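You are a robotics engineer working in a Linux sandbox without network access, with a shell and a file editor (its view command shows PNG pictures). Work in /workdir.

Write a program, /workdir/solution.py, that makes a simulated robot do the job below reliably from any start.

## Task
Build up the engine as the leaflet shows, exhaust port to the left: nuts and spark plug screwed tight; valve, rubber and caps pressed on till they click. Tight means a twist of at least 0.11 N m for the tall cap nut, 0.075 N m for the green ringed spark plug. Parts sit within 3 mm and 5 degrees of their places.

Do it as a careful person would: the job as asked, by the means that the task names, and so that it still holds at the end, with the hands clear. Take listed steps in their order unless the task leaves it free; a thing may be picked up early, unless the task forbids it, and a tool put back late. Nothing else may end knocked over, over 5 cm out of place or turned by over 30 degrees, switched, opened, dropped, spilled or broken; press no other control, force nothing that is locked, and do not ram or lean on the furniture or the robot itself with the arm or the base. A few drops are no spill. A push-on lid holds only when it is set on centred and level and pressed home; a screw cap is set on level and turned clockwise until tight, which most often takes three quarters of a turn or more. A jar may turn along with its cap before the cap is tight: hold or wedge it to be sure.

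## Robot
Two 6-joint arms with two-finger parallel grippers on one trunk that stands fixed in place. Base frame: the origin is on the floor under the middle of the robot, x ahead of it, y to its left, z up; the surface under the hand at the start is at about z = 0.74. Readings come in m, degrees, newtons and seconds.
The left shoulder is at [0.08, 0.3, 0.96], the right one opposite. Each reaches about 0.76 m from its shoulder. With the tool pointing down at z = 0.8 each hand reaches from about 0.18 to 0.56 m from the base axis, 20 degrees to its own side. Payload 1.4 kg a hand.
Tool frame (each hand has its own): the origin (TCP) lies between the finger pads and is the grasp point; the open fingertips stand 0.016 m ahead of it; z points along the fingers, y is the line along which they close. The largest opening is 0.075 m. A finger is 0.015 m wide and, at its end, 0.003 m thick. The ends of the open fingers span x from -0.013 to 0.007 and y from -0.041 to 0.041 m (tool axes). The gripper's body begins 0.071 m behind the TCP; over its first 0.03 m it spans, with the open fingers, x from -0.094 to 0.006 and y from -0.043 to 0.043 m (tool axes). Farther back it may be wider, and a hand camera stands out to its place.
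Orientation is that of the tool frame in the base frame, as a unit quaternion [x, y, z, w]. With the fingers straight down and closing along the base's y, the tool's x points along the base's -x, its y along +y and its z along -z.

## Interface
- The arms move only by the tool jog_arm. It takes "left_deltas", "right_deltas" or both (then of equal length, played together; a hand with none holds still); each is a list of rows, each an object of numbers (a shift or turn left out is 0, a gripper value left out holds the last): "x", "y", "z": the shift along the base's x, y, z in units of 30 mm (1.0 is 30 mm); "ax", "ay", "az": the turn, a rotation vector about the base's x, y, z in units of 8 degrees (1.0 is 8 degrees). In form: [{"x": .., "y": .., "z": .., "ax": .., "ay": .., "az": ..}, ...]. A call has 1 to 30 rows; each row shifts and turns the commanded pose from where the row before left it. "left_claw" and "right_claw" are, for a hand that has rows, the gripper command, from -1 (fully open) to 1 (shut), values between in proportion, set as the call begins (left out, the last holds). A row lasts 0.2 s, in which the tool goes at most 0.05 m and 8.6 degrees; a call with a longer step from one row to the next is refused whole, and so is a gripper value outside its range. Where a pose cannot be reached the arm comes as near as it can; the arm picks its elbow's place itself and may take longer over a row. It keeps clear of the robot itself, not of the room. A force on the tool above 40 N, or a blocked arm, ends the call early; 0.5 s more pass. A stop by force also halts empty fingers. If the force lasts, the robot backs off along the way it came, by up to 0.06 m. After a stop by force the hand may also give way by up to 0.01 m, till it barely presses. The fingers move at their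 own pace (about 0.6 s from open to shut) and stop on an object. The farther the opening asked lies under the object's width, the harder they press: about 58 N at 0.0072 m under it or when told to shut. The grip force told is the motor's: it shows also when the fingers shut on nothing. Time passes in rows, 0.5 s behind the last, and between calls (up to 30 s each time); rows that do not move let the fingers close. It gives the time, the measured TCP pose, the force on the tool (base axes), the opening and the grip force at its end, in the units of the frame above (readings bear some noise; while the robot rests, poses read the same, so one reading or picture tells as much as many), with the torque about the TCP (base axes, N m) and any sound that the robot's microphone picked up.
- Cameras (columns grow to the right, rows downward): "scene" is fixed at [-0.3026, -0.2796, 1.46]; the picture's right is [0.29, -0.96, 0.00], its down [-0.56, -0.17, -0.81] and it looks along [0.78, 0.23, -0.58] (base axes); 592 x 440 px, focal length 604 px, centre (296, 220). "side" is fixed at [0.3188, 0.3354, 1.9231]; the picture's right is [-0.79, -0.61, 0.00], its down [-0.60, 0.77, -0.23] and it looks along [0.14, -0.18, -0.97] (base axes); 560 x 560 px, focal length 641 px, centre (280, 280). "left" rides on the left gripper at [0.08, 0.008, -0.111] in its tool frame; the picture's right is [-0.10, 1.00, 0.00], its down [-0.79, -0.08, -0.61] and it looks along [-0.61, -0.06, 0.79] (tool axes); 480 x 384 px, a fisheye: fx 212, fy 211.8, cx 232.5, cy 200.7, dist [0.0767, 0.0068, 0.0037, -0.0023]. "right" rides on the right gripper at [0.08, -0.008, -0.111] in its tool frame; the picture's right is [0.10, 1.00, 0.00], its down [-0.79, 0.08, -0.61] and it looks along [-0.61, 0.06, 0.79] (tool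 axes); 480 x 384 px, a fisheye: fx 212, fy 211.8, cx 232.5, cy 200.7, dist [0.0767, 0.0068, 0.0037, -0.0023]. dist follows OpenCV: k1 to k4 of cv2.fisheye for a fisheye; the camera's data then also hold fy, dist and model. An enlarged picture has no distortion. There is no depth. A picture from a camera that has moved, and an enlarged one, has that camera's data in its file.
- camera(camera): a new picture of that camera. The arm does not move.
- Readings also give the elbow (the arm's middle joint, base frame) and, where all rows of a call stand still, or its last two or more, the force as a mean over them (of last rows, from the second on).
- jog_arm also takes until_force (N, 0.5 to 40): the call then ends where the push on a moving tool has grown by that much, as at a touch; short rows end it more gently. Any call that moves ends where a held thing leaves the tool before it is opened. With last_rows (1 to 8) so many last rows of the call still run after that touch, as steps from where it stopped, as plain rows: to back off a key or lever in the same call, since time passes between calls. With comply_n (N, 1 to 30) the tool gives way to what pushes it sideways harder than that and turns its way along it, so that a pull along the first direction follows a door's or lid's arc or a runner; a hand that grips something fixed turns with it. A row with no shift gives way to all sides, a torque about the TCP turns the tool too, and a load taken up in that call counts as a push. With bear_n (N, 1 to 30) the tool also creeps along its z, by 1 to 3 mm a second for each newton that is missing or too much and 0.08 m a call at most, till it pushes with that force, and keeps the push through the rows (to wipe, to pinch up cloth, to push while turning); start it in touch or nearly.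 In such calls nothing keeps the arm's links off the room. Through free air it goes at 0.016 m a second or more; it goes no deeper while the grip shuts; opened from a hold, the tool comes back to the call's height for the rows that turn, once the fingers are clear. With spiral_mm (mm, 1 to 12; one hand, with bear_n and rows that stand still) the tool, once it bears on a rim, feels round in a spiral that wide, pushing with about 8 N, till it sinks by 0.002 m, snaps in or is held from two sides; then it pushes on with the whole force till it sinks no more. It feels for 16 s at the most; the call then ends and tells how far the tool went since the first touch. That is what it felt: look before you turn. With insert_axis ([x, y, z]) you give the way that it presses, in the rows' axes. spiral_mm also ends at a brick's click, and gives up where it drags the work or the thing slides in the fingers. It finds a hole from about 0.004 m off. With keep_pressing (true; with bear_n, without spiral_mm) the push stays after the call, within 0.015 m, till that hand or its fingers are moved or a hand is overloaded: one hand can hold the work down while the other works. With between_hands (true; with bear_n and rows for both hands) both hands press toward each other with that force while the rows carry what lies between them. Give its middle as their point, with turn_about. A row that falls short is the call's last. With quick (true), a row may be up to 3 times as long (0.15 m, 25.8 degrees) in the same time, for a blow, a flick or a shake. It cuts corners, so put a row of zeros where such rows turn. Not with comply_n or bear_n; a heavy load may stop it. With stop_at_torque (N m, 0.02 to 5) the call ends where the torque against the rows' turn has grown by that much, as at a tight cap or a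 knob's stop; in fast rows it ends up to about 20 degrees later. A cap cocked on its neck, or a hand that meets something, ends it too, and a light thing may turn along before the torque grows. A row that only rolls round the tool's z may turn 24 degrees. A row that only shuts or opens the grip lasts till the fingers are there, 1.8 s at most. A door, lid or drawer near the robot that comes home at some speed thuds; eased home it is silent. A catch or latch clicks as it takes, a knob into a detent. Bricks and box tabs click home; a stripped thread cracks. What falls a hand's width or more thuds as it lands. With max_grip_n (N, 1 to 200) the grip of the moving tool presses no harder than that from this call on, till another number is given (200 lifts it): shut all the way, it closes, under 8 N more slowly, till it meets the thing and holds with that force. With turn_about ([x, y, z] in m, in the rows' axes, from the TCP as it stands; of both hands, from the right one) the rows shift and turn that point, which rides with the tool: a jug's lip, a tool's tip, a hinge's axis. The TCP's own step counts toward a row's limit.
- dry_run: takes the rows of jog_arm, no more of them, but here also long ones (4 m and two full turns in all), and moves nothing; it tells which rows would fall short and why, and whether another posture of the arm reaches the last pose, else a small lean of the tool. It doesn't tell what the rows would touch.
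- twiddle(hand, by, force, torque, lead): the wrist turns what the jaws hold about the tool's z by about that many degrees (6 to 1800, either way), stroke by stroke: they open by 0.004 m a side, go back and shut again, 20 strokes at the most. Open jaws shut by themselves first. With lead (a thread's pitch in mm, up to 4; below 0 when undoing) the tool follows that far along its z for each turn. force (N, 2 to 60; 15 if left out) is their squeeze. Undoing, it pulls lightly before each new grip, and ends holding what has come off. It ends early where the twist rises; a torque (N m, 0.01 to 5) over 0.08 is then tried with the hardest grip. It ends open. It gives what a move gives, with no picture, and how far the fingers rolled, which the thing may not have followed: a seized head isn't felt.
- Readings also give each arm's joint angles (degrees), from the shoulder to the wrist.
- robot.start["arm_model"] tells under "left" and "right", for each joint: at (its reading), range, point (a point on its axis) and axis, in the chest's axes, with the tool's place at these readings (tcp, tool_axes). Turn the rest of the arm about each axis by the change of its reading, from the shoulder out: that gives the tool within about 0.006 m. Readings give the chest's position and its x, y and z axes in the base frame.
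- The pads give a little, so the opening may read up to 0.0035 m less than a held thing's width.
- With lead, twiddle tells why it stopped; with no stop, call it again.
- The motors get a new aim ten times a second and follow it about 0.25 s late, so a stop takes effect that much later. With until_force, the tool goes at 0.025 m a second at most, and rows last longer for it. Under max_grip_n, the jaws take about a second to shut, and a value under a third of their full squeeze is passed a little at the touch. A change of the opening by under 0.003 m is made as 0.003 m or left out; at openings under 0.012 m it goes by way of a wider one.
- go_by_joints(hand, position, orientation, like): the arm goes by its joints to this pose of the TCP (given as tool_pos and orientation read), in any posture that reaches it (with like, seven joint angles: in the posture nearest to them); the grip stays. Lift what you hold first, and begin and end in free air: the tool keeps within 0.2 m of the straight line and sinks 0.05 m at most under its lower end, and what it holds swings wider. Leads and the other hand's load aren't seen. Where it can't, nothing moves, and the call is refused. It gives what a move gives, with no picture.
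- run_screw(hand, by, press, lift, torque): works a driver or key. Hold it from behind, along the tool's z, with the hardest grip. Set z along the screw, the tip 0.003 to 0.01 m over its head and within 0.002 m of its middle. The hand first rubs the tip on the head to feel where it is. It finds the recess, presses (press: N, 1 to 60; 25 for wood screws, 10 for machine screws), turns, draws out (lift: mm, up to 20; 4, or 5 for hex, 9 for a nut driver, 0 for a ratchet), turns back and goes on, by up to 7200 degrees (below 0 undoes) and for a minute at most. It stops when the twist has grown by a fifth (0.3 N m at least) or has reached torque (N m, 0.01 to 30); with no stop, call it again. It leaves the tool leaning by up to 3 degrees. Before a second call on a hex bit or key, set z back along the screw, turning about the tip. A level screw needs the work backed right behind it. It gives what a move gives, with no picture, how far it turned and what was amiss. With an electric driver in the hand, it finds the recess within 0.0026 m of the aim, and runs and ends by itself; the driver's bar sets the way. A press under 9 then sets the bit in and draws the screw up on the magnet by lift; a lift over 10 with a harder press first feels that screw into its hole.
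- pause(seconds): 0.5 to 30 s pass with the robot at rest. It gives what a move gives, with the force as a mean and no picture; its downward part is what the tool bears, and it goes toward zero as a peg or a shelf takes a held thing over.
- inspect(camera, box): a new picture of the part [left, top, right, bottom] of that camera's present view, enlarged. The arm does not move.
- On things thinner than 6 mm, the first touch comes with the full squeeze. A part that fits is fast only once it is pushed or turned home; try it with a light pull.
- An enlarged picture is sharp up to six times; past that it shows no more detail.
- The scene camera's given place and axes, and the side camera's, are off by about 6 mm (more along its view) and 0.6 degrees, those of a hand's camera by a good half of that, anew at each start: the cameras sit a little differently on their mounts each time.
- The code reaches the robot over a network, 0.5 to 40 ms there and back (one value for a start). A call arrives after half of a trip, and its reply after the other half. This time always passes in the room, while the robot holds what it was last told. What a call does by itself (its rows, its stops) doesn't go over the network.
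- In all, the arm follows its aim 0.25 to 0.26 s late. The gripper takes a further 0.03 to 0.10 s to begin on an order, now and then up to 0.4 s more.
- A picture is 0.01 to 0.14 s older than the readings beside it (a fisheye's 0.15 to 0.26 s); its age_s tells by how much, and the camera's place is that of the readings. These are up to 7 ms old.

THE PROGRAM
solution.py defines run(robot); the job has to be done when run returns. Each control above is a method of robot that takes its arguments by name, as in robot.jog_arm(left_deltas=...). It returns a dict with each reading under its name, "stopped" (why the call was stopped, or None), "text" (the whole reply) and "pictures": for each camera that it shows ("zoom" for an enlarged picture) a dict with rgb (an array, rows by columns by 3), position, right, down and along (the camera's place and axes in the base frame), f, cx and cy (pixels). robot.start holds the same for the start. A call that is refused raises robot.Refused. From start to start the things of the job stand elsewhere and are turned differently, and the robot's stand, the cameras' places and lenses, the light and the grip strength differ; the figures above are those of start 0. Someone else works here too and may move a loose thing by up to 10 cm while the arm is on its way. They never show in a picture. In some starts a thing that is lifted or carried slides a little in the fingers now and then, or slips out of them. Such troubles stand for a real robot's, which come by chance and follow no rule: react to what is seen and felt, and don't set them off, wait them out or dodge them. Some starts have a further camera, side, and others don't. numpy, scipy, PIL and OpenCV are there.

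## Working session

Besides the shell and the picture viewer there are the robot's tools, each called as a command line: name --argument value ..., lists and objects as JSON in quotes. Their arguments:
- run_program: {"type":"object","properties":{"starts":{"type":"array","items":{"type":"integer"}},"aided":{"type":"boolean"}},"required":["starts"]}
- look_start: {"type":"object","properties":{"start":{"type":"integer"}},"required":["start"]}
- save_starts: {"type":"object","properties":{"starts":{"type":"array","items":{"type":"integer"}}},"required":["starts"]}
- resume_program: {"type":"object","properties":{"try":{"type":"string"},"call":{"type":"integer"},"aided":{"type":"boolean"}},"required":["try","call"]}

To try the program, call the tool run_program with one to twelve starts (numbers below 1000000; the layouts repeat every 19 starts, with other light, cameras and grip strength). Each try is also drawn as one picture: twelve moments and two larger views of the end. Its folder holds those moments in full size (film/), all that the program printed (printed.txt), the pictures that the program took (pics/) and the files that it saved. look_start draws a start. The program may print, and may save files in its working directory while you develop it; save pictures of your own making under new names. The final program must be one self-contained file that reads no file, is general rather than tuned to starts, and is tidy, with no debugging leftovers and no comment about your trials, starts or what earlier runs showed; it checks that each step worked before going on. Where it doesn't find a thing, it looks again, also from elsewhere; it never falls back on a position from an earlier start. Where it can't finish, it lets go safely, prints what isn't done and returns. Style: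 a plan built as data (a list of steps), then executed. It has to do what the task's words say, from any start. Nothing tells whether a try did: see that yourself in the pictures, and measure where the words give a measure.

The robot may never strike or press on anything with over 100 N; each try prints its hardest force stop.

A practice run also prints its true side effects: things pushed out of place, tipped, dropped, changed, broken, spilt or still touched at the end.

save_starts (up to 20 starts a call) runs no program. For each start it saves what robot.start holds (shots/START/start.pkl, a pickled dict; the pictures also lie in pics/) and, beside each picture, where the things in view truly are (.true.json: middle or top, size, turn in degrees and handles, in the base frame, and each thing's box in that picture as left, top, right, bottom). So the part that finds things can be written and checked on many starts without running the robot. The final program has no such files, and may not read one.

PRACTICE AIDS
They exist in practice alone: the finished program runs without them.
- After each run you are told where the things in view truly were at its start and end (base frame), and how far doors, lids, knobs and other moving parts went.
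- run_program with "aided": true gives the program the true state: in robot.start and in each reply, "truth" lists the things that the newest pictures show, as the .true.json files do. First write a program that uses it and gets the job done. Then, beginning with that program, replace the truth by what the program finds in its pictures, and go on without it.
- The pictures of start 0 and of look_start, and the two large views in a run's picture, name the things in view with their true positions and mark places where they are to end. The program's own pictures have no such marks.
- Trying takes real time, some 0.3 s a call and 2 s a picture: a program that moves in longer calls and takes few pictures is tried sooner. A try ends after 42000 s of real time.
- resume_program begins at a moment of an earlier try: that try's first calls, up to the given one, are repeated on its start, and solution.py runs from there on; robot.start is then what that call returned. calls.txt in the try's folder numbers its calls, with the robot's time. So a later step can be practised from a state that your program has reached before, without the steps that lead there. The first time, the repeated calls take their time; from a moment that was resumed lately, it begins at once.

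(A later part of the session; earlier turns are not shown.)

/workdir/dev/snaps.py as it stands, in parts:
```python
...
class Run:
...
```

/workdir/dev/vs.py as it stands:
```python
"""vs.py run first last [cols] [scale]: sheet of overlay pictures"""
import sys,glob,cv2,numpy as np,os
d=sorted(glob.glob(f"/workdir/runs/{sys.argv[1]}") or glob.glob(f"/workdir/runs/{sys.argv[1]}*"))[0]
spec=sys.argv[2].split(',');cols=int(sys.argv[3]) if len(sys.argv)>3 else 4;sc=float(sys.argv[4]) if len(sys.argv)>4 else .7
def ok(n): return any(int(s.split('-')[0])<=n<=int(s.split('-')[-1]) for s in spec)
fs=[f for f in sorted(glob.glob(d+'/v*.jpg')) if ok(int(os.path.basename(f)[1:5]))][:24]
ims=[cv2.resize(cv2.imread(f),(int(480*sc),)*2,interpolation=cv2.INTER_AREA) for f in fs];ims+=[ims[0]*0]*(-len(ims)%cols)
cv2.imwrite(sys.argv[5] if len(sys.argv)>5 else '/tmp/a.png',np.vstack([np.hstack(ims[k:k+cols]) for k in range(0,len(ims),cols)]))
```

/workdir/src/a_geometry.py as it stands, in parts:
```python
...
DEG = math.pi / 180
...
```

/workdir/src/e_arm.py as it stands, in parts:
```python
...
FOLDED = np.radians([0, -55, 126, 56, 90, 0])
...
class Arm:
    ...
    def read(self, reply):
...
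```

```bash
cd /workdir; sed -n 262,310p src/j_job.py; cat src/gs_survey.py; head -5 src/gr_finder.py
```

```text
        point, out = apply(part.world(), spot), unit((apply(seat, spot) - self.place(0, 0)) * [1, 1, 0])
        arm = self.touch(part, spot, STRADDLE if part.kind is not DOWEL else 0.008, lambda poses: 2 * (poses[:, :3, 1] @ out) ** 2)
        way = (apply(seat, spot) - point) * [1, 1, 0]
        way += MM * unit(way)
        path = arm.postures(np.array([shifted(arm.hand.T, way * share) for share in np.linspace(0.2, 1, 5)]))[0]
        arm.follow(path, push=arm.leaning(-1.5 * Z, point))
        arm.play([arm.q])
        arm.lift(HOVER * Z, rest=3)
        arm.retreat()
        return arm

    # ---- the whole

    def do(self, step):
        """Do one step. Tells whether that worked."""
        self.part, self.placed, self.tried, arm = None, False, [], self.arms[0]
        for attempt in range(ATTEMPTS):
            try:
                self.recover(self.part if attempt % 2 else None)
                if step.kind is BARREL and attempt in (0, 2):
                    self.make_room(PLAN)
                if not self.placed:
                    arm = self.put_on(step, *self.fetch(step))
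                    checkpoint(self, 'placed ' + step.kind.name)
                self.secure(step, arm)
            except Trouble as trouble:
                print(f"{step.kind.name}: {trouble}")
                checkpoint(self, 'trouble')
                continue
            T, seat = self.part.world(), self.seat(step)
            middle = (seat if step.finish == "screw" else T)[:2, 3]
            self.part.place(pose((*middle, seat[2, 3]), swing(T[:3, 2], Z) @ T[:3, :3]))
            self.part.hand_over(self.engine)
            self.part.fitted = True
            return True
        return False

    def prepare(self):
        self.get_bearings()
        checkpoint(self, 'bearings')
        self.survey(self.bench_cells())
        if any(len(self.things(sort)) < sort.count for group in BIG_THINGS + SMALL_THINGS for sort in group):
            self.survey(self.bench_cells(), (0.26, 0.36))
        checkpoint(self, 'surveyed')

    def work(self, plan):
        while self.done < len(plan) and self.do(plan[self.done]):
            self.done += 1
            checkpoint(self, f'done {self.done} {plan[self.done - 1].kind.name}')


# ---------------------------------------------------------------- finding the things on the bench

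FIXTURES = [BLOCK, BOARD, RACK, LEAFLET]
BIG_THINGS = [[BLOCK, BOARD], [BASE_GASKET], [HEAD_GASKET], [RACK], [BARREL, HEAD], [LEAFLET]]
SMALL_THINGS = [[OIL_CAP, WASHER], [PLUG_CAP], [VALVE, RUBBER, PLUG], [NUT, DOWEL]]


class Survey(Eyes):
    """Looking over the bench."""

    def __init__(self, robot):
        super().__init__(robot)
        self.eyes = []

    def things(self, *sorts):
        return [body for body in self.room.bodies if getattr(body, "kind", None) in sorts]

    def loose(self, kind):
        return [part for part in self.things(kind) if not part.fitted]

    def nearest_arm(self, point):
        return min(self.arms, key=lambda arm: norm(arm.linkage.foot - point))

    def bench_cells(self):
        grid = np.array(list(itertools.product(np.arange(-0.54, 0.53, 0.025), np.arange(-0.25, 0.33, 0.025))))
        cells = apply(self.engine.T, level(grid, 0.01))
        return cells[(cells[:, 0] > 0.18) & (self.engine.shape.distance(level(grid, 0.014)) > 0.003)]

    def scan(self, cells, times, far=(0.33, 0.45)):
        """Pictures that show each of these points from so many sides. The camera shuns the places of earlier scans."""
        wanted, tries, sides, earlier = np.full(len(cells), times), np.zeros(len(cells)), [], self.eyes
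        apart = np.linalg.norm(cells[:, None] - cells, axis=2)

        def want(eyes):
            return sum(6 * np.exp(-np.sum((eyes - eye) ** 2, 1) / 0.12 ** 2) for eye in earlier)

        for _ in range(6 * times):
            worth = wanted * (tries < times)
            if worth.sum() < max(len(cells) / 30, 1):
                return
            chosen = np.argmax((apart < 0.2) @ worth * (worth > 0))
            target = cells[chosen]
            tries[apart[chosen] < 0.09] += 1
            arm = self.nearest_arm(target)
            arm.other.park()
            covers = self.covers(arm) + [self.room.trunk]
            if not arm.face(target, far, (45, 90), want, lambda eye: unhidden(eye, target[None], covers)[0]):
                continue
            views = [arm.picture(target, 0.3)]
            earlier.append(views[0].eye())
            way = earlier[-1] - cells
            local = apply(inv(views[0].frame.world()), cells)
            todo = (wanted > 0) & (np.linalg.norm(way, axis=1) < 0.55) & (unit(way)[:, 2] > 0.6)
            todo &= np.all(np.abs(local[:, :2]) < local[:, 2:] * [1.3, 1.0], axis=1)
            for side in sides:
                todo &= np.sum(side * unit(way), 1) < math.cos(15 * DEG)
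            todo[todo] = unhidden(earlier[-1], cells[todo], covers + views[0].covers)
            todo &= past_balls(earlier[-1], cells, views[0].limbs)
            sides.append(np.zeros_like(cells))
            while todo.any() and len(views) < 9:
                gain = (apart < 0.1) @ (todo * 1.0) * todo
                if gain.max() < 6 and len(views) > 1:
                    break
                views.append(arm.picture(cells[todo & (apart[gain.argmax()] < 0.1)].mean(0), 0.11))
                shown = todo & views[-1].inside(views[-1].project(cells), 25)
                wanted[shown] -= 1
                sides[-1][shown] = unit(way[shown])
                todo[shown], todo[gain.argmax()] = False, False
            yield from views

    def close_views(self, part, count):
        """A wide and a close picture of a part from each of so many sides; one of them shows an end of it."""
        point, radius, axis, ways = part.centre(), part.shape.radius, part.world()[:3, 2], []
        ring = point + level(np.vstack([polygon(0.7 * radius, 6), [0, 0]]), 0)

        def want(eyes):
            way = unit(eyes - point)
            return sum((5 * np.exp(-np.sum((way - old) ** 2, 1) / 0.35 ** 2) for old in ways), 3 * np.maximum(0.6 - abs(way @ axis), 0))

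        for _ in range(count):
            for share, arm in itertools.product((0.8, 0.4), sorted(self.arms, key=lambda one: norm(one.linkage.foot - point))):
                covers = [body for body in self.room.bodies if body.shape.distance(apply(inv(body.world()), point[None]))[0] > 0
                          and body is not part] + [self.room.trunk]
                arm.other.park()
                if arm.face(point, (0.17 + radius, 0.3 + radius), (40, 90), want, lambda eye: unhidden(eye, ring, covers).mean() > share):
                    yield from (arm.picture(point, 0.2), arm.picture(point, radius + 0.025))
                    ways.append(unit(apply(arm.hand.T, arm.mount[:3, 3]) - point))
                    break

    def hints(self):
        """Where things are likely to be, going by those that have been found."""
        hints = []
        for board in self.things(BOARD):
            hints += [(WASHER, board.T @ pose((x * MM, y * MM, 0.015))) for x, y in WASHER_RIBS]
            hints += [(NUT, board.T @ pose((x * MM, y * MM, 0.008))) for x, y in PEGS[:4]]
        for gasket in self.loose(BASE_GASKET) + self.loose(HEAD_GASKET):
            hints += [(RACK, pose((*gasket.T[:2, 3], TABLE), rot(Z * (heading(gasket.T[:3, 0]) + k * math.pi / 2))) @ pose(0.06 * X))
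                      for k in range(4)]
        return hints

    def finder(self, views):
        for arm in self.arms:
            if arm.bench is None and any(view.arm is arm for view in views):
                arm.bench = bench_tint([view for view in views if view.arm is arm], self.bench_cells())
        return Finder(self.room, views)

    def survey(self, cells, far=(0.33, 0.45)):
        """Look over these points of the bench for all the things that are not yet known."""
        views = list(self.scan(cells, 2, far))
        self.room.bodies = [body for body in self.room.bodies if body.name != "unknown"]
        finder = self.finder(views)
        for groups in (BIG_THINGS, SMALL_THINGS):
            for group in groups:
                wanted = [sort for sort in group for _ in range(sort.count - len(self.things(sort)))]
                if wanted:
                    finder.find(wanted, self.hints())
            if groups is BIG_THINGS:
                finder.align(self.things(*FIXTURES))

    def find_port(self, barrel, views):
        """Turn the barrel by quarter turns, till its exhaust port is where the pictures show the grey of its top face."""
        grey, shown, quarters = np.full(4, 2.5), np.full(4, 10), [turn(Z, k * math.pi / 2) for k in range(4)]
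        for view in views:
            bare = Body("barrel", BARE_BARREL, barrel.T)
            covers = view.covers + [bare] + [body for body in self.room.bodies if body is not barrel]
            fit([(view, bare)], [bare.doubt(2 * MM, 0.5 * DEG)], covers, reach=4 * MM)
            face = view.tints(apply(bare.T, BARREL_FACE), covers)
            for k, quarter in enumerate(quarters if len(face) > 5 else []):
                port = Body("port", PORT, bare.T @ quarter)
                off = view.tints(apply(port.T, PORT_BACK), covers + [port]) - np.median(face, 0)
                grey[k] += np.exp(-np.sum((off[:, :2] / 0.12) ** 2, 1)) @ np.clip((off[:, 2] + 0.85) / 0.3, 0, 1)
                shown[k] += len(off)
            second, first = np.sort(grey / shown)[-2:]
            trace('port', grey / shown, shown)
            if first > max(0.3, 3.5 * second) or first > 0.5 and second < 0.26:
                break
        barrel.T = barrel.T @ quarters[np.argmax(grey / shown)]

    def look_at(self, part):
        """Find a loose part anew from close by, however it lies. Gives None if it is not there."""
        further = self.close_views(part, 5)
        views = list(itertools.islice(further, 4))
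        if not views:
            return part
        self.room.bodies.remove(part)
        finder = self.finder(views)
        finder.align([body for body in self.things(*FIXTURES) if norm(body.centre() - part.centre()) < 0.25])
        found = finder.find([part.kind], [(part.kind, part.rested(self.room))], [part.centre()])
        if found and found[0].merit < 0.8:
            self.room.bodies.remove(found.pop())
        if found and part.kind is BARREL:
            self.find_port(found[0], itertools.islice(itertools.chain(views, further), 1, None, 2))
        for view in views[1::2]: show(view, found, 'look at')
        trace('look at', part.name, [(gap(part.T, new.T) * np.repeat([1000, 1 / DEG], 3), round(float(new.merit), 2)) for new in found])
        return found[0] if found else None

    def search(self, kind, last):
        """Look for a part round the place where it was last known to be, and then all over the bench."""
        cells = self.bench_cells()
        nearby = [] if last is None else [(cells[np.linalg.norm((cells - last)[:, :2], axis=1) < 0.15], (0.26, 0.38))]
        for area, far in nearby + [(cells, (0.33, 0.45)), (cells, (0.26, 0.36))]:
            self.survey(area, far)
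            for part in self.loose(kind):
                part = self.look_at(part)
                if part is not None:
                    return part
        raise Trouble(f"no {kind.name} is to be found")


# ---------------------------------------------------------------- telling things by their colour and outline

# Redness, yellowness and brightness, each less that of the bench.
```

```bash
cd /workdir; cat src/g_parts.py
```

```text
# ---------------------------------------------------------------- the parts, and how they may be held

ANY_LEAN, ALL_ROUND, STEEP = range(-96, 102, 6), range(-176, 181, 8), range(-24, 66, 6)


def pinch(centre, across, width, reach, leans, cost=0.0):
    """Holds that close along a line through a part (mm), with the fingertips reaching so far past it.

    A lean is the tool's angle from the part's axis; above zero the hand's camera is on the low side."""
    holds = []
    for lean in leans:
        R = stance(heading(across) - math.pi / 2, lean * DEG)
        position = np.array(centre) - R @ [min(2.4 - 0.8 * reach, 0), 0, 16 - reach]
        holds.append((pose(position * MM, R), width * MM, cost))
    return holds


def round_pinch(height, width, reach, cost=0.0, leans=ANY_LEAN):
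    return pinch((0, 0, height), Y, width, reach, leans, cost)


def end_pinch(length, reach):
    """Holds on the two ends of a part that lies."""
    middle = Z * length / 2
    return [(about(middle * MM, rot(X * way * math.pi / 2)) @ T, width, cost)
            for T, width, cost in pinch(middle, Y, length, reach, [0], 0.3) for way in (1, -1)]


def blade_span(R, line, height):
    """Where a finger's two edges are along a level line, so high over its lowest corner, and that corner's z (mm)."""
    blade = np.array([(FINGER_EDGE, 0, -59), (FINGER_EDGE, 0, 16)] + [(x, 0, z) for z, x in FINGER[:, :2]]) @ R.T
    along, z = blade @ line, blade[:, 2]
    low = z.argmin()
    return [np.interp(z[low] + height, z[edge], along[edge]) for edge in (slice(low, None, -1), slice(low, None))], z[low]


def disc_pinch(width, depth, leans, cost):
    """Holds on the rim of a disc, with the fingers' lowest corner so deep under its lower face (mm)."""
    holds = []
    for lean in leans:
        R = stance(0.0, lean * DEG)
        ends, lowest = blade_span(R, X, depth + 1.25)
        holds.append((pose(np.array([-np.mean(ends), 0, -depth - lowest]) * MM, R), width * MM, cost))
    return holds


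def fin_pinch(x, end):
    """Holds on the end of one of the head's fins, which stands at this x and reaches to this y (mm)."""
    return [(shifted(turn(Z, math.pi / 2) @ T, np.array([x, overlap - end, 0]) * MM), width, cost)
            for overlap, height, cost in ((11, 13.5, 0), (7, 13.5, 0.8), (11, 17, 1))
            for T, width, _ in disc_pinch(3, -height, range(30, 66, 3), 0)]


def wall_pinch(bore, outside, top, depth, sides, leans, wedging=0.0):
    """Holds with one finger in a bore and one outside, their lowest corner so deep under the top (mm).

    The finger is a blade whose middle slants by 21 degrees; the further that is from upright, the more the bore's
    rim wedges it out."""
    holds = []
    for side, way, lean in itertools.product(sides, (1, -1), leans):
        out = compass(side * DEG)
        R = stance(heading(way * out) - math.pi / 2, lean * DEG)
        ends, lowest = blade_span(R, np.cross(out, Z), depth)
        inner = math.sqrt(bore ** 2 - ((ends[0] - ends[1]) / 2) ** 2)
        position = out * (inner + outside) / 2 - np.cross(out, Z) * np.mean(ends) + Z * (top - depth - lowest)
        slant = abs(lean - 21)
        holds.append((pose(position * MM, R), (outside - inner) * MM, slant / 60 + wedging * max(slant - 12, 0) ** 2))
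    return holds


def gasket_pinch(bore, outside):
    """Holds on the wall of a gasket: deep ones for the rack, and shallow ones in case it lies on the bare bench."""
    shallow = wall_pinch(bore, outside, 0.75, 0, [0], range(-12, 40, 6))
    return wall_pinch(bore, outside, 0.75, 5.5, [0], STEEP) + [(T, width, 12 + cost) for T, width, cost in shallow]


def tipped(shape, tilt, spin=0.0):
    """The pose of a shape that is spun, then tipped over by so many degrees, and set down on the origin."""
    R = rot(Y * tilt * DEG) @ rot(Z * spin * DEG)
    return pose([*-(R @ shape.middle)[:2], -(shape.corners @ R[2]).min()], R)


MARGINS = (7 * MM, 4.5 * MM, 3 * MM)


class Sort:
    """A sort of thing: its shape, how many turns about z leave it the same (0 if round), and its colours.

    It may lie in each of its rests (tilt and spin), or lean on something at one of its slants. With a lift,
    it may lie that much higher, on something that it hides. After each of its twin turns it looks much the same."""

    def __init__(self, name, shape, order, hues, count=1, rests=((0, 0),), slants=(), lift=0.0, twins=()):
        self.name, self.shape, self.order, self.hues, self.count, self.lift = name, shape, order, hues, count, lift
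        self.rests = [tipped(shape, *rest) for rest in rests]
        self.twins = [about(shape.middle * Z, rot(np.array(twin) * DEG)) for twin in twins]
        self.slants = [tipped(shape, tilt, 30) for tilt in slants]

    def turned(self, rest, step):
        order = self.order if abs(rest[2, 2]) > 0.99 else 1
        return [turn(Z, yaw) @ rest for yaw in (np.arange(0, 2 * math.pi / order - 0.01, step) if order else [0.0])]


class Kind(Sort):
    """A sort of part. Its frame has z up as it sits in the engine, and the origin at its lower end.

    Its drags are holds that serve only to slide it over the bench. From its plain match on, a fit is beyond doubt."""

    def __init__(self, name, shape, order, hues, holds, grip, weight=0.0, drags=(), plain=0.72, **more):
        super().__init__(name, shape, order, hues, **more)
        self.grip, self.weight, self.plain = grip, weight, plain
        self.spins = poses_of(np.zeros(3), turns(2, np.arange(order or 24) * 2 * math.pi / (order or 24)))
        self.ups = np.vstack([(rest @ self.spins)[:, 2, :3] for rest in self.rests])
        self.holds, self.widths, self.costs = (np.array(column) for column in zip(*holds, *drags))
        self.drags = np.arange(len(self.holds)) >= len(holds)
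        balls = hand_balls(self.widths.min() + 2 * MARGINS[-1])
        ways = np.array([rot(X * a) @ (x, 0, z) for a in (-0.5, -0.1, 0.1, 0.5) for x, z in polygon(1.0, 72)])
        self.extremes = balls[np.unique((ways @ balls[:, :3].T + balls[:, 3]).argmax(1))]


GREY, YELLOW, WOOD = ["grey"], ["yellow", "wood"], ["wood"]
SLANTS = (66, 78, 102, 114, 126)
QUARTERS, FLIP = [90 * Z, 180 * Z, 270 * Z], [180 * X]

BLOCK = Sort("block", block_shape(), 1, WOOD, twins=QUARTERS)
BOARD = Sort("board", board_shape(), 1, WOOD, twins=[180 * Z])
RACK = Sort("rack", rack_shape(), 2, WOOD)
LEAFLET = Sort("leaflet", leaflet_shape(), 1, GREY)

OIL_CAP = Kind("oil cap", oil_cap_shape(), 0, YELLOW,
               round_pinch(17, 26, 5, 0, ALL_ROUND) + round_pinch(14.5, 26, 3, 0.8, ALL_ROUND) + end_pinch(24.2, 3), 40,
               rests=[(0, 0), (180, 0), (90, 0)], slants=(60,), twins=FLIP)
VALVE = Kind("valve", valve_shape(), 2, GREY,
             pinch((0, 0, 30.5), Y, 48, 4, ANY_LEAN) + pinch((0, 0, 30.5), X, 44, 4, ANY_LEAN, 0.3)
             + [hold for a in range(0, 180, 15) for hold in pinch((0, 0, 41), compass(a * DEG), 26, 3, STEEP, 0.5)],
             40, rests=[(0, 0), (52.4, 0), (72.9, 90), (180, 0)], twins=[90 * Z])
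RUBBER = Kind("rubber", rubber_shape(), 0, GREY, round_pinch(21, 36.7, 7) + round_pinch(15, 36.7, 3, 0.5, ALL_ROUND), 30,
              rests=[(0, 0), (180, 0), (90, 0)], twins=FLIP)
DOWEL = Kind("dowel", dowel_shape(), 0, GREY, round_pinch(10.5, 10, 4.5) + round_pinch(10, 10, 2, 0.6, ALL_ROUND)
             + end_pinch(16, 2), 40,
             count=2, rests=[(0, 0), (90, 0)])
BASE_GASKET = Kind("base gasket", gasket_shape(86, 26.6, 5.4, "green"), 4, ["green"],
                   gasket_pinch(26.6, 43), 20, plain=0.82, lift=0.014)
BARREL = Kind("barrel", barrel_shape(True), 1, GREY,
              wall_pinch(21.2, 47, 74, 13.5, range(0, 360, 90), range(0, 61, 3), 0.04)
              + wall_pinch(21.2, 61.5, 74, 13.5, range(45, 360, 90), range(0, 61, 3), 0.04), 200, 6.3, twins=QUARTERS)
HEAD_GASKET = Kind("head gasket", gasket_shape(80, 22, 4, "copper"), 4, ["copper"],
                   gasket_pinch(22, 40), 20, plain=0.86, lift=0.014)
HEAD = Kind("head", head_shape(), 2, GREY, pinch((0, 0, 27), X, 33.2, 9, STEEP), 200, 3.0, twins=[90 * Z],
            drags=fin_pinch(0, 46) + fin_pinch(43, 40) + fin_pinch(-43, 40))
WASHER = Kind("washer", washer_shape(), 0, YELLOW, disc_pinch(16, 3.5, STEEP, 0) + disc_pinch(16, 1.5, STEEP, 0.4)
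              + disc_pinch(16, -0.4, STEEP, 1.2), 40, count=4)
NUT = Kind("nut", nut_shape(), 0, GREY, round_pinch(19, 15, 3) + round_pinch(13, 15, 2.5, 0.5, ALL_ROUND)
           + round_pinch(6, 15, 2.5, 0.8, ALL_ROUND) + end_pinch(26, 2), 40,
           count=4, rests=[(0, 0), (90, 30)], slants=SLANTS, twins=FLIP)
PLUG = Kind("plug", plug_shape(), 0, GREY, round_pinch(46, 12, 4) + round_pinch(56, 12, 3, 0.6, ALL_ROUND)
            + round_pinch(24.5, 23, 3, 0.6, ALL_ROUND), 200,
            rests=[(90, 30), (98, 30)], slants=(0, 20, 40, *SLANTS))
PLUG_CAP = Kind("plug cap", plug_cap_shape(), 0, ["scarlet", "red"], round_pinch(27, 21, 5) + round_pinch(18, 21, 3, 0.5, ALL_ROUND)
                + end_pinch(46, 3), 40,
                rests=[(0, 0), (90, 0)], slants=SLANTS, twins=FLIP)

BARE_BARREL, PORT = barrel_shape(False), port_shape(Shape(1.5))
BARREL_FACE = level(polygon(29, 24), 74.5) * MM
PORT_BACK = np.array([(-x, y, 38 + z) for x in range(52, 65, 3) for z, y in polygon(15.5, 30) if z > 7]) * MM

# How a part is screwed: the fingers take it so high, reach so far past its axis and rise so far to clear it (mm),
# open so wide and grip so hard; it sinks by its pitch at each turn, and it is tight when they feel this much more
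# twist than before.
Thread = collections.namedtuple("Thread", "height reach rise opening grip pitch twist")
THREADS = {NUT: Thread(22, 3.5, 16, 0.026, 22, 1.05 * MM, 0.11), PLUG: Thread(48, 4, 28, 0.028, 30, 1.05 * MM, 0.09)}
STRIDE = 7.5 * DEG
PRESS_OPENINGS = {VALVE: 0.019, RUBBER: 0.028}
STRADDLE = 0.016
ATTEMPTS = 8


class Part(Body):
    fuzz = 0.8

    def __init__(self, kind, T):
        super().__init__(kind.name, kind.shape, T)
        self.kind, self.fitted, self.shunned = kind, False, 0.0

    def place(self, T):
        self.T = T.copy() if self.parent is None else inv(self.parent.world()) @ T

    def over(self, T):
        """A pose for it, but spun as it is now if it is round."""
        return T if self.kind.order else pose(T[:3, 3], swing(self.world()[:3, 2], T[:3, 2]) @ self.world()[:3, :3])

    def spun_to(self, T):
        """Its pose in its parent's frame, but spun like another such pose if it is round."""
        return self.T if self.kind.order else pose(self.T[:3, 3], swing(T[:3, 2], self.T[:3, 2]) @ T[:3, :3])

    def spun(self, motions):
        """These motions, and for a six-sided part also those that spin it."""
        T = self.world()
        spins = (0, 15, 30, 45) if self.kind in (NUT, PLUG) else (0,)
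        return [motion @ about(T[:3, 3], rot(T[:3, 2] * a * DEG)) for motion in motions for a in spins]

    def rested(self, room):
        """Its pose, but set down flat on what is under it if it nearly is."""
        ups = self.kind.ups @ self.T[:3, :3].T
        up = ups[ups[:, 2].argmax()]
        T = room.dropped(self.shape, about(self.centre(), swing(up, Z)) @ self.T)
        return T if angle(up, Z) < 14 * DEG and abs(apply(T, self.shape.middle) - self.centre())[2] < 6 * MM else self.T

    def hand_over(self, parent):
        self.T = self.world() if parent is None else inv(parent.world()) @ self.world()
        self.parent = parent


# ---------------------------------------------------------------- planning a move

HOVER = 0.035
REGRASP_COST = 2.5
SPAN = np.repeat([1, 0.04], 3)  # weights that make one length of a shift and a turn


def exit_way(T):
    """The most upward way in the plane of the fingers."""
    return unit(Z - T[..., 2:3, 1] * T[..., :3, 1])


def strain(q, room):
    """How awkward these postures are."""
    cost = 2 * np.exp(-np.maximum(room, 0) / (8 * DEG)) + 0.1 * (q[:, 5] / 1.5) ** 2 + 0.15 * (q[:, 4] - math.pi / 2) ** 2
    return np.where(room > 2 * DEG, cost, np.inf)


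def skews_by(yaws, rolls):
    return np.array([about(0.012 * Z, rot(np.array([a, 0, b]) * DEG)) for a in yaws for b in rolls])


STRAIGHT, ASKEW = skews_by([0], [0]), skews_by(range(-45, 46, 15), range(-30, 31, 15))


class Station:
    """The ways in which one arm can hold a part at one pose, and what each costs.

    With skews, the fingers may close askew, so that the part has to turn to them. If the arm has the part
    already, that hold is the only one."""

    def __init__(self, arm, part, T, rise=HOVER, taking=True, extra=None, skews=STRAIGHT, dragging=False):
        self.arm, self.part, self.kind, self.T, self.rise, self.taking = arm, part, part.kind, T, rise, taking
        kind = part.kind
        self.holds, self.widths, self.leeway = kind.holds, kind.widths, 0.0
        costs = np.where(kind.drags == dragging, kind.costs + part.shunned, np.inf)
        if arm.load is part:
            self.holds, self.widths, costs, self.leeway = inv(part.T)[None], [arm.opening + MM], np.zeros(1), 1.0 * MM
        self.spins, self.skews = np.repeat(kind.spins, len(skews), 0), np.tile(skews, (len(kind.spins), 1, 1))
        self.askew = np.linalg.norm(rotvec(self.skews[:, :3, :3]), axis=1)
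        self.costs, self.openings = np.full((2, len(self.holds), len(self.spins)), [[[np.inf]], [[0.0]]])
        for chunk in np.array_split(np.arange(len(self.holds)), self.costs.size // 10000 + 1):
            poses = self.tool(chunk[:, None], np.arange(len(self.spins)))
            low = (poses[..., 2, :3] @ kind.extremes[:, :3].T - kind.extremes[:, 3]).min(-1)
            low += poses[..., 2, 3] - TABLE + self.leeway
            able = (low > 0) & (np.abs(poses[..., 2, 1]) < 0.66) & (costs[chunk, None] < np.inf)
            poses, (holds, spins) = poses[able], np.nonzero(able)
            q, room = arm.linkage.readings(poses)
            room = np.minimum(room, arm.linkage.readings(poses_of(poses[:, :3, 3] + rise * exit_way(poses), poses[:, :3, :3]))[1])
            self.costs[chunk[holds], spins] = (strain(q, room) + np.exp(-low[able] / (1.5 * MM)) + 6 * poses[:, 2, 1] ** 2
                                               + (0 if extra is None else extra(arm, poses)))
        self.costs += costs[:, None] / 2 + self.askew / (12 * DEG)

    def tool(self, hold, spin):
        """The hand's pose in a hold, with the part at one of its spins."""
        return self.T @ self.spins[spin] @ self.holds[hold] @ self.skews[spin]

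    def screen(self):
        """Rule out at once the holds in which the hand is plainly inside something."""
        for hold, width in enumerate(self.widths):
            able = np.flatnonzero(np.isfinite(self.costs[hold]))
            balls = hand_balls(width + 2 * MARGINS[-1])
            balls = carried(self.tool(hold, able), np.vstack([balls[:-len(PALM_BALLS):5], balls[-len(PALM_BALLS):]]))
            self.costs[hold, able[self.arm.room.touching(balls, [self.part])]] = np.inf
        return self

    def check(self, hold, spin):
        """Add what the things round about cost."""
        T, best, askew = self.tool(hold, spin), np.inf, self.askew[spin] > 0
        rise = self.rise * exit_way(T)
        path = self.arm.linkage.readings(np.array([shifted(T, k * rise) for k in (0, 0.3, 1)]))[0]
        shut = min(self.arm.room.clearance(carried(T, hand_balls(self.widths[hold])), [self.part], table=False),
                   self.arm.apart(path, self.arm.other.home) - 0.005)
        for margin in (11 * MM,) * int(askew) + MARGINS if self.taking else MARGINS[-1:]:
            opening = min(self.widths[hold] + 2 * margin, MOST_OPEN)
            balls = carried(T, hand_balls(opening))
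            least = min(shut, self.arm.clearance(path, opening, [] if askew else [self.part], table=False)) + self.leeway
            if least > 0 and (balls[:, 2] - balls[:, 3]).min() + self.leeway > TABLE:
                cost = 2 * math.exp(-least / (2.5 * MM)) + self.taking * max(MARGINS[0] - margin, 0) * 120
                if cost < best:
                    best, self.openings[hold, spin] = cost, opening
            if least > 6 * MM or least < -9 * MM:
                break
        if best < np.inf:
            best += (1.5 if self.taking else 3) * self.hidden(T, rise)
        self.costs[hold, spin] += best
        self.openings[hold, spin] = max(self.openings[hold, spin], MM)

    def hidden(self, T, rise):
        """The share of the part that other things hide from the hand's camera, shortly before the hand is at a pose."""
        room, eye = self.arm.room, apply(T, self.arm.mount[:3, 3])
        ring = apply(self.T, self.kind.shape.middle) + level(polygon(0.5 * self.kind.shape.radius, 5), 0)
        covers = [body for body in room.bodies if body is not self.part] + [room.trunk]
        gate = max(norm(rise) - 0.022, 0) * unit(rise)
        sights = [(eye + rise, ring), (eye + 0.4 * rise, ring)] if self.taking else [(eye + gate, ring + gate)]
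        return np.mean([~unhidden(*sight, covers) for sight in sights])

    def confirm(self, hold):
        """Check the best spin for a hold against the things round about. Tells whether it already was."""
        spin = int(self.costs[hold].argmin())
        known = self.openings[hold, spin] > 0
        if not known:
            self.check(hold, spin)
        return known

    def cheapest(self):
        """The best of the holds; None if there is none."""
        while self.costs.min() < np.inf:
            hold = int(self.costs.min(1).argmin())
            if self.confirm(hold):
                return hold
        return None

    def best(self):
        """How the part that the arm has is best spun here; None if it cannot be brought here."""
        return None if self.cheapest() is None else self.kind.spins[self.costs.argmin()]


def awkwardness(arms, part, T):
    """What the best hold on a part would cost, if it lay at a pose."""
    stations = [Station(arm, part, T).screen() for arm in arms]
    return min([station.costs.min() for station in stations if station.cheapest() is not None], default=np.inf)


def fingertips(point, rolls=(0,)):
    """Poses of the hand in which the lowest edge of the fingertips is at a point."""
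    R = stance(*(a.ravel() * DEG for a in np.meshgrid(range(0, 360, 15), range(0, 60, 6), rolls)))
    edge = (16 * Z - [FINGER_EDGE, 2.5, 0] * np.clip(4 * R[:, 2], -1, 1)) * MM
    return poses_of(point - (R @ edge[..., None])[..., 0], R)


def steepness(poses):
    return 2 * (1 + poses[:, 2, 2])


def best_touch(arms, poses, costs, opening, skip, rise=HOVER, shift=np.zeros(3)):
    """The arm and the pose, out of these, that are the best for touching something and then going on by a shift."""
    options = []
    for arm in arms:
        ways = [rise * exit_way(poses), 0.5 * rise * exit_way(poses), 0, shift / 2, shift]
        q, room = arm.linkage.readings(np.array([poses_of(poses[:, :3, 3] + way, poses[:, :3, :3]) for way in ways]))
        cost = costs + strain(q[2], room.min(0))
        options += [(cost[k], arm, poses[k], q[:, k]) for k in np.flatnonzero(cost < np.inf)]
    best = np.inf, None, None
    for cost, arm, T, path in sorted(options, key=lambda option: option[0]):
        if cost > best[0]:
            break
        least = arm.clearance(path, opening, skip)
        if least > 0.3 * MM and cost + 2 * math.exp(-least / (2.5 * MM)) < best[0]:
            best = cost + 2 * math.exp(-least / (2.5 * MM)), arm, T
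    return best[1:]


class Move:
    """One arm's way to take a part at one station and to put it down at another."""

    def __init__(self, source, target, hold):
        self.arm, self.final, self.hold, self.width = source.arm, not target.taking, hold, source.widths[hold]
        first, second = (int(station.costs[hold].argmin()) for station in (source, target))
        self.grasp, self.skew = inv(source.T) @ source.tool(hold, first), source.skews[first]
        self.opening, self.drag = source.openings[hold, first], source.kind.drags[hold]
        self.goal = target.tool(hold, second) @ inv(self.grasp @ inv(self.skew))


def on_bench(room, point):
    local = apply(inv(room.engine.T), point)[:2]
    return point[0] > 0.21 and np.all((local > np.add(BENCH[0], 0.025)) & (local < np.subtract(BENCH[1], 0.025)))


def free_spots(room, arms, part):
    """Places where a part may be put down: some for each arm, and some for both. Gaskets go on their rack."""
    racks = [body for body in room.bodies if part.kind.lift and getattr(body, "kind", None) is RACK]
    others = [body for body in room.bodies if body is not part and body not in racks]
    spots = [apply(rack.T, (x, 0, part.kind.lift)) for rack in racks for x in np.linspace(-0.075, 0.075, 7)]
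    spots = [(spot, min(body.shape.gap(apply(inv(body.world()), spot[None]), np.zeros(1)) for body in others) - 0.05) for spot in spots]
    if any(free > 0 for _, free in spots):
        return [(spot, free) for spot, free in spots if free > 0]
    grid = np.array(list(itertools.product(*(np.arange(a + 0.04, b - 0.04, 0.012) for a, b in zip(*BENCH)))))
    points = apply(room.engine.T, level(grid, 0))
    free = np.min([points @ wall[:3] + wall[3] for wall in room.walls] + [grid[:, 1] - BENCH[0][1] - 0.01], axis=0)
    for body in room.bodies:
        if body is not part:
            hull = ConvexHull(apply(body.world(), body.shape.corners)[:, :2]).equations
            free = np.minimum(free, (points[:, :2] @ hull[:, :2].T + hull[:, 2]).max(1))
    free -= part.shape.radius * 0.8
    reaches = [np.linalg.norm((points - arm.linkage.foot)[:, :2], axis=1) for arm in arms]
    unfit, spots = (free < 0.006) | (points[:, 0] < 0.2 + part.shape.radius), []
    for reach in [np.max(reaches, 0), *reaches] * 5:
        worth = np.where(unfit | (reach > 0.66), -np.inf, np.minimum(free, 0.04) / 0.04 - ((reach - 0.42) / 0.17) ** 2)
        if worth.max() > -np.inf:
            spots.append((points[worth.argmax()], free[worth.argmax()]))
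            unfit |= np.linalg.norm(points - spots[-1][0], axis=1) < 0.045
    return spots


def stopovers(room, arms, part):
    """Poses in which a part may be left between two holds, each with its cost. One that stands on its head
    may be let go so far tipped over that it falls on its side."""
    rests = part.kind.rests + [tipped(part.shape, 108)] * int(part.T[2, 2] < -0.9)
    for spot, free in free_spots(room, arms, part):
        for rest in rests:
            for T in part.kind.turned(rest, 30 * DEG):
                yield shifted(T, spot), REGRASP_COST + 2 * math.exp(-free / 0.015)


def way_down(arm):
    """The pose in which an arm best sets its load on the bench, however it holds it."""
    part, balls, options = arm.load, hand_balls(arm.opening + 2 * MARGINS[-1]), []
    for spot, free in free_spots(arm.room, [arm], part)[:6]:
        yaw, pitch, roll = (a.ravel() * DEG for a in np.meshgrid(range(-90, 91, 30), range(-30, 91, 8), range(-180, 180, 15)))
        T = poses_of(np.zeros(3), stance(heading(spot - arm.linkage.foot) + yaw, pitch, roll))
        load = T @ part.T
        lowest = (load[:, 2, :3] @ part.shape.corners.T).min(1) + load[:, 2, 3]
        fall = np.maximum(lowest - (T[:, 2, :3] @ balls[:, :3].T - balls[:, 3]).min(1), 0)
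        T[:, :3, 3] = spot - (load @ np.r_[part.shape.middle, 1])[:, :3] * [1, 1, 0] + np.outer(fall - lowest, Z)
        tilt = np.arccos(np.minimum(load[:, 2, :3] @ part.kind.ups.T, 1).max(1))
        cost = strain(*arm.linkage.readings(T)) + tilt / (8 * DEG) + fall / (3 * MM) + 2 * math.exp(-free / 0.015)
        options += [(cost[k], T[k]) for k in np.argsort(cost)[:60] if cost[k] < np.inf]
    for _, T in sorted(options, key=lambda option: option[0]):
        path, room = arm.linkage.readings(np.array([T, shifted(T, HOVER * Z)]))
        if room.min() > 2 * DEG and arm.clearance(path, arm.opening + 0.012, [part], table=False) > 2 * MM:
            return T @ part.T
    raise Trouble(f"there is no room to put the {part.name} down")


def cheapest_way(stations, tolls, goals, most):
    """The cheapest chain of moves from the first station of an arm to its goal, and its cost."""
    costs = np.array([[station.costs.min(1) for station in row] for row in stations])
    while True:
        rested, layers, ends = np.r_[0, np.full(len(tolls) - 1, np.inf)], [], []
        for _ in range(most):
            taken = rested[:, None] + costs
            put = (taken.min(1)[:, None] + costs).transpose(1, 0, 2).reshape(len(tolls), -1)
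            ends.append(taken.min(1) + [goal.costs.min(1) for goal in goals])
            layers.append((taken.argmin(1), put.argmin(1)))
            rested = put.min(1) + tolls
        if np.min(ends) == np.inf:
            return [], np.inf
        last, side, hold = np.unravel_index(np.argmin(ends), np.shape(ends))
        target, chain, sure = goals[side], [], True
        for layer in range(last, -1, -1):
            node = layers[layer][0][side, hold]
            chain.insert(0, (stations[side][node], target, hold))
            sure &= stations[side][node].confirm(hold) & target.confirm(hold)
            costs[side, node, hold] = stations[side][node].costs[hold].min()
            if target in stations[side]:
                costs[side, stations[side].index(target), hold] = target.costs[hold].min()
            if layer:
                side, hold = divmod(layers[layer - 1][1][node], costs.shape[2])
                target = stations[side][node]
        if sure:
            return [Move(*link) for link in chain], float(np.min(ends))


def plan_moves(arms, part, goals):
    """The moves that bring a part to a goal: at once if that is easy, else by putting it down on the way."""
    stations = [[Station(arm, part, part.T).screen()] for arm in arms]
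    moves, cost = cheapest_way(stations, [np.inf], goals, 1)
    if cost > REGRASP_COST + 1.5:
        stops = [(T, toll) for T, toll in stopovers(arms[0].room, arms, part) if norm(gap(T, part.T) * SPAN) > 0.015]
        tolls = [np.inf] + [toll for _, toll in stops]
        for arm, row in zip(arms, stations):
            row += [Station(arm, part, T) for T, _ in stops]
        moves, cost = cheapest_way(stations, tolls, goals, 4)
        if cost > 2 * REGRASP_COST + 3 and not part.shape.bore:
            for arm, row in zip(arms, stations):
                row[0] = Station(arm, part, part.T, skews=ASKEW).screen()
            moves, cost = cheapest_way(stations, tolls, goals, 4)
    return moves, cost


def plan_drag(arm, part):
    """The move by which an arm takes hold of a part to slide it, or None."""
    station = Station(arm, part, part.T, skews=skews_by(range(-42, 43, 7), range(-49, 50, 7)), dragging=True).screen()
    hold = station.cheapest()
    return None if hold is None else Move(station, station, hold)


def plan_rake(arms, part):
    """The arm and the pose with which the fingertips rest on a part, and the shift that takes it into the open."""
    room, skin, options = arms[0].room, carried(part.T, part.shape.skin), []
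    top = np.r_[part.centre()[:2], skin[:, 2].max()]
    least = min(room.clearance(skin + [0, 0, MM, 0], [part], table=False), MM) - MM
    for length, way in itertools.product((0.015, 0.025, 0.035, 0.05), level(polygon(1.0, 24), 0)):
        passed = skin + np.outer(np.linspace(0.2, 1, 5), np.r_[length * way, 0])[:, None] + [0, 0, MM, 0]
        T = room.dropped(part.shape, shifted(part.T, length * way))
        if room.clearance(passed, [part], table=False) > least and on_bench(room, T[:3, 3]):
            free = room.clearance(passed[-1], [part], table=False)
            options.append((min(awkwardness(arms, part, T), 9) + 3 * math.exp(-free / 0.01) + 20 * length, length * way))
    poses = fingertips(top, range(-90, 91, 30))
    for _, shift in sorted(options, key=lambda option: option[0]):
        arm, T = best_touch(arms, poses, steepness(poses) + abs(poses[:, 2, 1]), 0.0, [part], shift=shift)
        if arm is not None:
            return arm, T, shift
    raise Trouble(f"no hand can get at the {part.name}")


def way_nearer(arm, part):
    """The motions that slide a part, which the hand has hold of, to an easy reach with its y towards the shoulder."""
    centre, shares, options = part.centre(), np.linspace(0, 1, 7)[1:], []
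    rim = np.c_[level(np.vstack([polygon(0.05, 12), [0, 0]]), -0.002), np.full(13, 0.013)]
    for length, way in itertools.product(np.arange(0.03, 0.26, 0.02), level(polygon(1.0, 36), 0)):
        out = centre + length * way - arm.linkage.foot
        balls = rim + np.c_[centre + length * np.outer(np.linspace(0.2, 1, 9), way), np.zeros(9)][:, None]
        free = arm.room.clearance(balls, [part], table=False) if norm(out[:2]) < 0.72 else -1
        for twist in np.arange(-90, 91, 10) * DEG if free > 0 else ():
            askew = wrap(heading(part.T[:3, 1]) + twist - heading(out), math.pi)
            cost = ((norm(out[:2]) - 0.52) / 0.07) ** 2 + (askew / 0.5) ** 2 + twist ** 2 + 4 * length
            options.append((cost + 3 * math.exp(-free / 0.012), length * way, twist))
    for _, shift, twist in sorted(options, key=lambda option: option[0]):
        motions = np.array([shifted(about(centre, rot(Z * twist * share)), shift * share) for share in shares])
        path, room = arm.postures(motions @ arm.hand.T)
        if room[0] > 0 and room[1:].min() > 4 * DEG and arm.clearance(path[1:], 0.02, [part], table=False) > 2 * MM:
            return motions
    raise Trouble(f"there is no room to slide the {part.name}")


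def plan_aside(arms, part):
    """The move that takes a part to a free spot, or None."""
    stations = [[Station(arm, part, part.T).screen()] for arm in arms]
    ways = [(toll, *cheapest_way(stations, [np.inf], [Station(arm, part, T) for arm in arms], 1))
            for T, toll in stopovers(arms[0].room, arms, part) if norm(T[:3, 3] - part.T[:3, 3]) > 0.06]
    moves = min(ways, key=lambda way: way[0] + way[2], default=(0, [], 0))[1]
    return moves[0] if moves else None
```

```bash
cd /workdir/dev; cat >> snaps.py <<'E'
def upgrade(e):
    for a in getattr(e,'arms',[]):
        if not hasattr(a,'home'): a.home=np.r_[math.copysign(45*DEG,a.linkage.foot[1]),FOLDED[1:]]
E
timeout 500 python3 t97.py 2>&1 | cut -c1-260 | tail -30
```

```text
976 11.807269143475 [('right', 'hold 42 lean 50', 'skew 15', 38, [0.2, -0.12, 0.0], 1.0), ('left', 'hold 39 lean 30', 'skew 0', 30, [-0.03, 0.03, 0.18], 1.0)]
   left 4 0.48 0.02028138701605285 [[29, 6, 126, 63, 116, 33], [30, 0, 121, 63, 114, 36], [47, -61, 122, 59, 84, -1], [45, -55, 126, 56, 90, 0]]
   right 3 0.07 0.01960225169348205 [[-5, -55, 126, 56, 90, 0], [66, 54, 49, 37, 49, -32], [66, 62, 49, 33, 49, -32]]
1015 1.2175296765457428 [('left', 'hold 20 lean 24', 'skew 0', 29, [0.03, 0.03, 0.18], 1.0)]
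   right 2 0.01 0.017276001617188105 [[-5, -56, 127, 57, 91, 1], [-45, -55, 126, 56, 90, 0]]
   left 3 1.86 0.01908925175666809 [[15, 0, 136, 56, 100, -104], [-9, -57, 118, 39, 86, 1], [-13, -18, 147, 37, 112, 58]]
1305 inf []
   left 3 0.66 0.017960419401402125 [[-23, -18, 139, 42, 67, -58], [44, -65, 114, 56, 86, -4], [45, -55, 126, 56, 90, 0]]
   right 3 0.17 0.01663220129456857 [[-5, -56, 127, 57, 89, 0], [72, 40, 70, 15, 87, -32], [72, 56, 70, 7, 87, -32]]
1795 inf []
   left 5 1.39 0.018370059676050862 [[-29, 0, 146, 24, 88, 56], [-30, -16, 147, 20, 97, 48], [-31, -13, 132, 19, 87, 64], [-26, -63, 127, 52, 88, 5], [45, -55, 126, 56, 90, 0]]
   right 3 0.15 0.01642532412695373 [[-5, -56, 127, 57, 91, 1], [71, 40, 70, 15, 87, -32], [71, 56, 70, 7, 87, -32]]
bad 50 536 555 0.011228382587432861 -0.03379439839573026 1.8174972534179688
143 1 [0.05 2.32] [1.35 5.  ]
```

```bash
cd /workdir/runs; . ../dev/seg.sh; RUN=073 seg 54 515 560 | cut -c1-230 | head -70; cat ../dev/seg.sh
```

```text
521   sink 7.00 short 6.36
522   sink 7.00 short 6.15
526 lock right [0.92] [-0.37 -0.58 -6.52 -0.25  0.21  0.1 ]
527 locate dowel [0.9  0.79 0.7  0.39] [ 0.26 -0.07  0.32 -0.25 -2.26 -0.02]
527 standing 0.45 False
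CK call 527 t 531 cpu 72 done 4 dowel
536 look at dowel [(array([-0.11,  1.86,  0.07,  0.01, -0.13,  0.06]), 0.85)]
536 plan dowel 2.99 [('left', 'hold 24 lean 48', 'skew 0', 24, [-0.03, -0.03, 0.09], 1.0)]
dowel: the left arm was stopped: stopped in row 4 (left hand): the force on the tool passed its limit at 65 N (the readings are from after the stop); the commanded pose i
CK call 540 t 555 cpu 74 trouble
548 look at dowel []
seg () 
{ 
    awk -v a=$2 -v b=$3 '{n=$1+0; if($1=="CK")n=$3; if(n>0)c=n} c>=a&&c<=b' ${RUN:-069}_start$1/log.txt | grep -v "step\|settle" | cut -c1-170
}
```

```bash
cd /workdir/runs; sed -n '535,548p' 073_start54/calls.txt | cut -c1-260; cd ../dev; cat > /tmp/q.py <<'E'
exec(open('/workdir/dev/snaps.py').read())
R=Run('073_start54')
np.set_printoptions(precision=3,suppress=True,linewidth=200)
for n in range(536,543):
    k,r=R.replies[n];print(n,k,r.get('text','')[:420].replace('\n',' | ') if k!='inspect' else '')
print([(x[0],x[1]) for x in R.snaps if 525<x[1]<560])
E
python3 /tmp/q.py; python3 vs.py 073_start54 528-548 4 0.6
```

```text
535 544.1 s inspect
536 544.2 s inspect
537 545.9 s jog_arm
538 546.6 s go_by_joints
539 553.3 s jog_arm
540 554.6 s jog_arm
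541 556.1 s jog_arm
542 557.0 s go_by_joints
543 560.4 s jog_arm
544 560.4 s inspect
545 560.5 s inspect
546 564.0 s jog_arm
547 564.0 s inspect
548 564.0 s inspect
536 inspect 
537 jog_arm t: 545.9 | left_tool_pos: [0.4988, 0.0447, 0.8643] | left_orientation: [-0.668, 0.741, -0.059, -0.036] | left_ft_force: [-11.0, 5.1, -1.2] | left_ft_torque: [-0.07, -0.05, -0.08] | left_opening: 0.0242 | left_grasp_force: 0.0 | left_joint angles: [23.3, 50.1, 0.0, 61.1, 64.4, 83.4, 107.7] | left_elbow: [0.2639, 0.212, 1.1291] | right_tool_pos: [0.2399, -0.3155, 1.0686] | right_orientation: [0.038, 0.891, -0.019, 0.451] | right_ft_force: [
538 go_by_joints t: 546.6 | left_tool_pos: [0.4989, 0.0446, 0.8643] | left_orientation: [-0.668, 0.741, -0.059, -0.036] | left_ft_force: [-11.9, 4.9, -1.5] | left_ft_torque: [-0.13, -0.07, -0.1] | left_opening: 0.0242 | left_grasp_force: 0.0 | left_joint angles: [23.3, 50.1, 0.0, 61.0, 64.5, 83.4, 107.7] | left_elbow: [0.2639, 0.212, 1.1291] | right_tool_pos: [0.2399, -0.3155, 1.0685] | right_orientation: [0.038, 0.892, -0.019, 0.451] | right_ft_force: [0
539 jog_arm t: 553.3 | left_tool_pos: [0.5078, 0.0007, 0.9195] | left_orientation: [0.804, 0.409, -0.303, 0.306] | left_ft_force: [-12.7, 1.7, -2.5] | left_ft_torque: [-0.07, -0.33, 0.08] | left_opening: 0.0242 | left_grasp_force: 0.2 | left_joint angles: [22.9, 60.1, 0.0, 34.8, 78.8, 39.2, -100.1] | left_elbow: [0.2889, 0.2029, 1.092] | right_tool_pos: [0.2399, -0.3156, 1.0679] | right_orientation: [0.039, 0.892, -0.019, 0.451] | right_ft_force: [0.
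540 jog_arm t: 554.6 | left_tool_pos: [0.5007, 0.0032, 0.844] | left_orientation: [0.792, 0.431, -0.344, 0.262] | left_ft_force: [8.1, -2.7, 0.1] | left_mean force: [-9.98, 3.99, 2.12] | left_ft_torque: [-0.03, 0.0, 0.0] | left_opening: 0.0242 | left_grasp_force: 0.0 | left_joint angles: [22.9, 69.1, 0.0, 34.2, 78.2, 38.8, -100.7] | left_elbow: [0.3062, 0.1959, 1.0539] | right_tool_pos: [0.2402, -0.3158, 1.0678] | right_orientation: [0.039, 0.892, -0
541 jog_arm t: 556.1 | left_tool_pos: [0.5262, -0.0077, 0.8701] | left_orientation: [0.806, 0.403, -0.303, 0.31] | left_ft_force: [-14.8, 1.6, -2.7] | left_ft_torque: [-0.37, -0.84, 0.0] | left_opening: 0.0242 | left_grasp_force: 0.1 | left_joint angles: [22.9, 68.8, 0.0, 29.5, 75.3, 38.9, -100.8] | left_elbow: [0.3049, 0.1961, 1.0561] | right_tool_pos: [0.2402, -0.3158, 1.0677] | right_orientation: [0.039, 0.892, -0.019, 0.45] | right_ft_force: [0.2
542 go_by_joints t: 557.0 | left_tool_pos: [0.5385, -0.0129, 0.8707] | left_orientation: [0.81, 0.392, -0.286, 0.329] | left_ft_force: [-15.3, 2.7, -3.8] | left_ft_torque: [-0.52, -1.14, -0.02] | left_opening: 0.0242 | left_grasp_force: 0.0 | left_joint angles: [22.9, 70.4, 0.0, 26.6, 73.4, 38.9, -100.9] | left_elbow: [0.3079, 0.1959, 1.0491] | right_tool_pos: [0.2402, -0.3158, 1.0677] | right_orientation: [0.039, 0.892, -0.019, 0.45] | right_ft_force: [-
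[('look_at', 527), ('moves', 536), ('look_at', 541), ('search', 548)]
```

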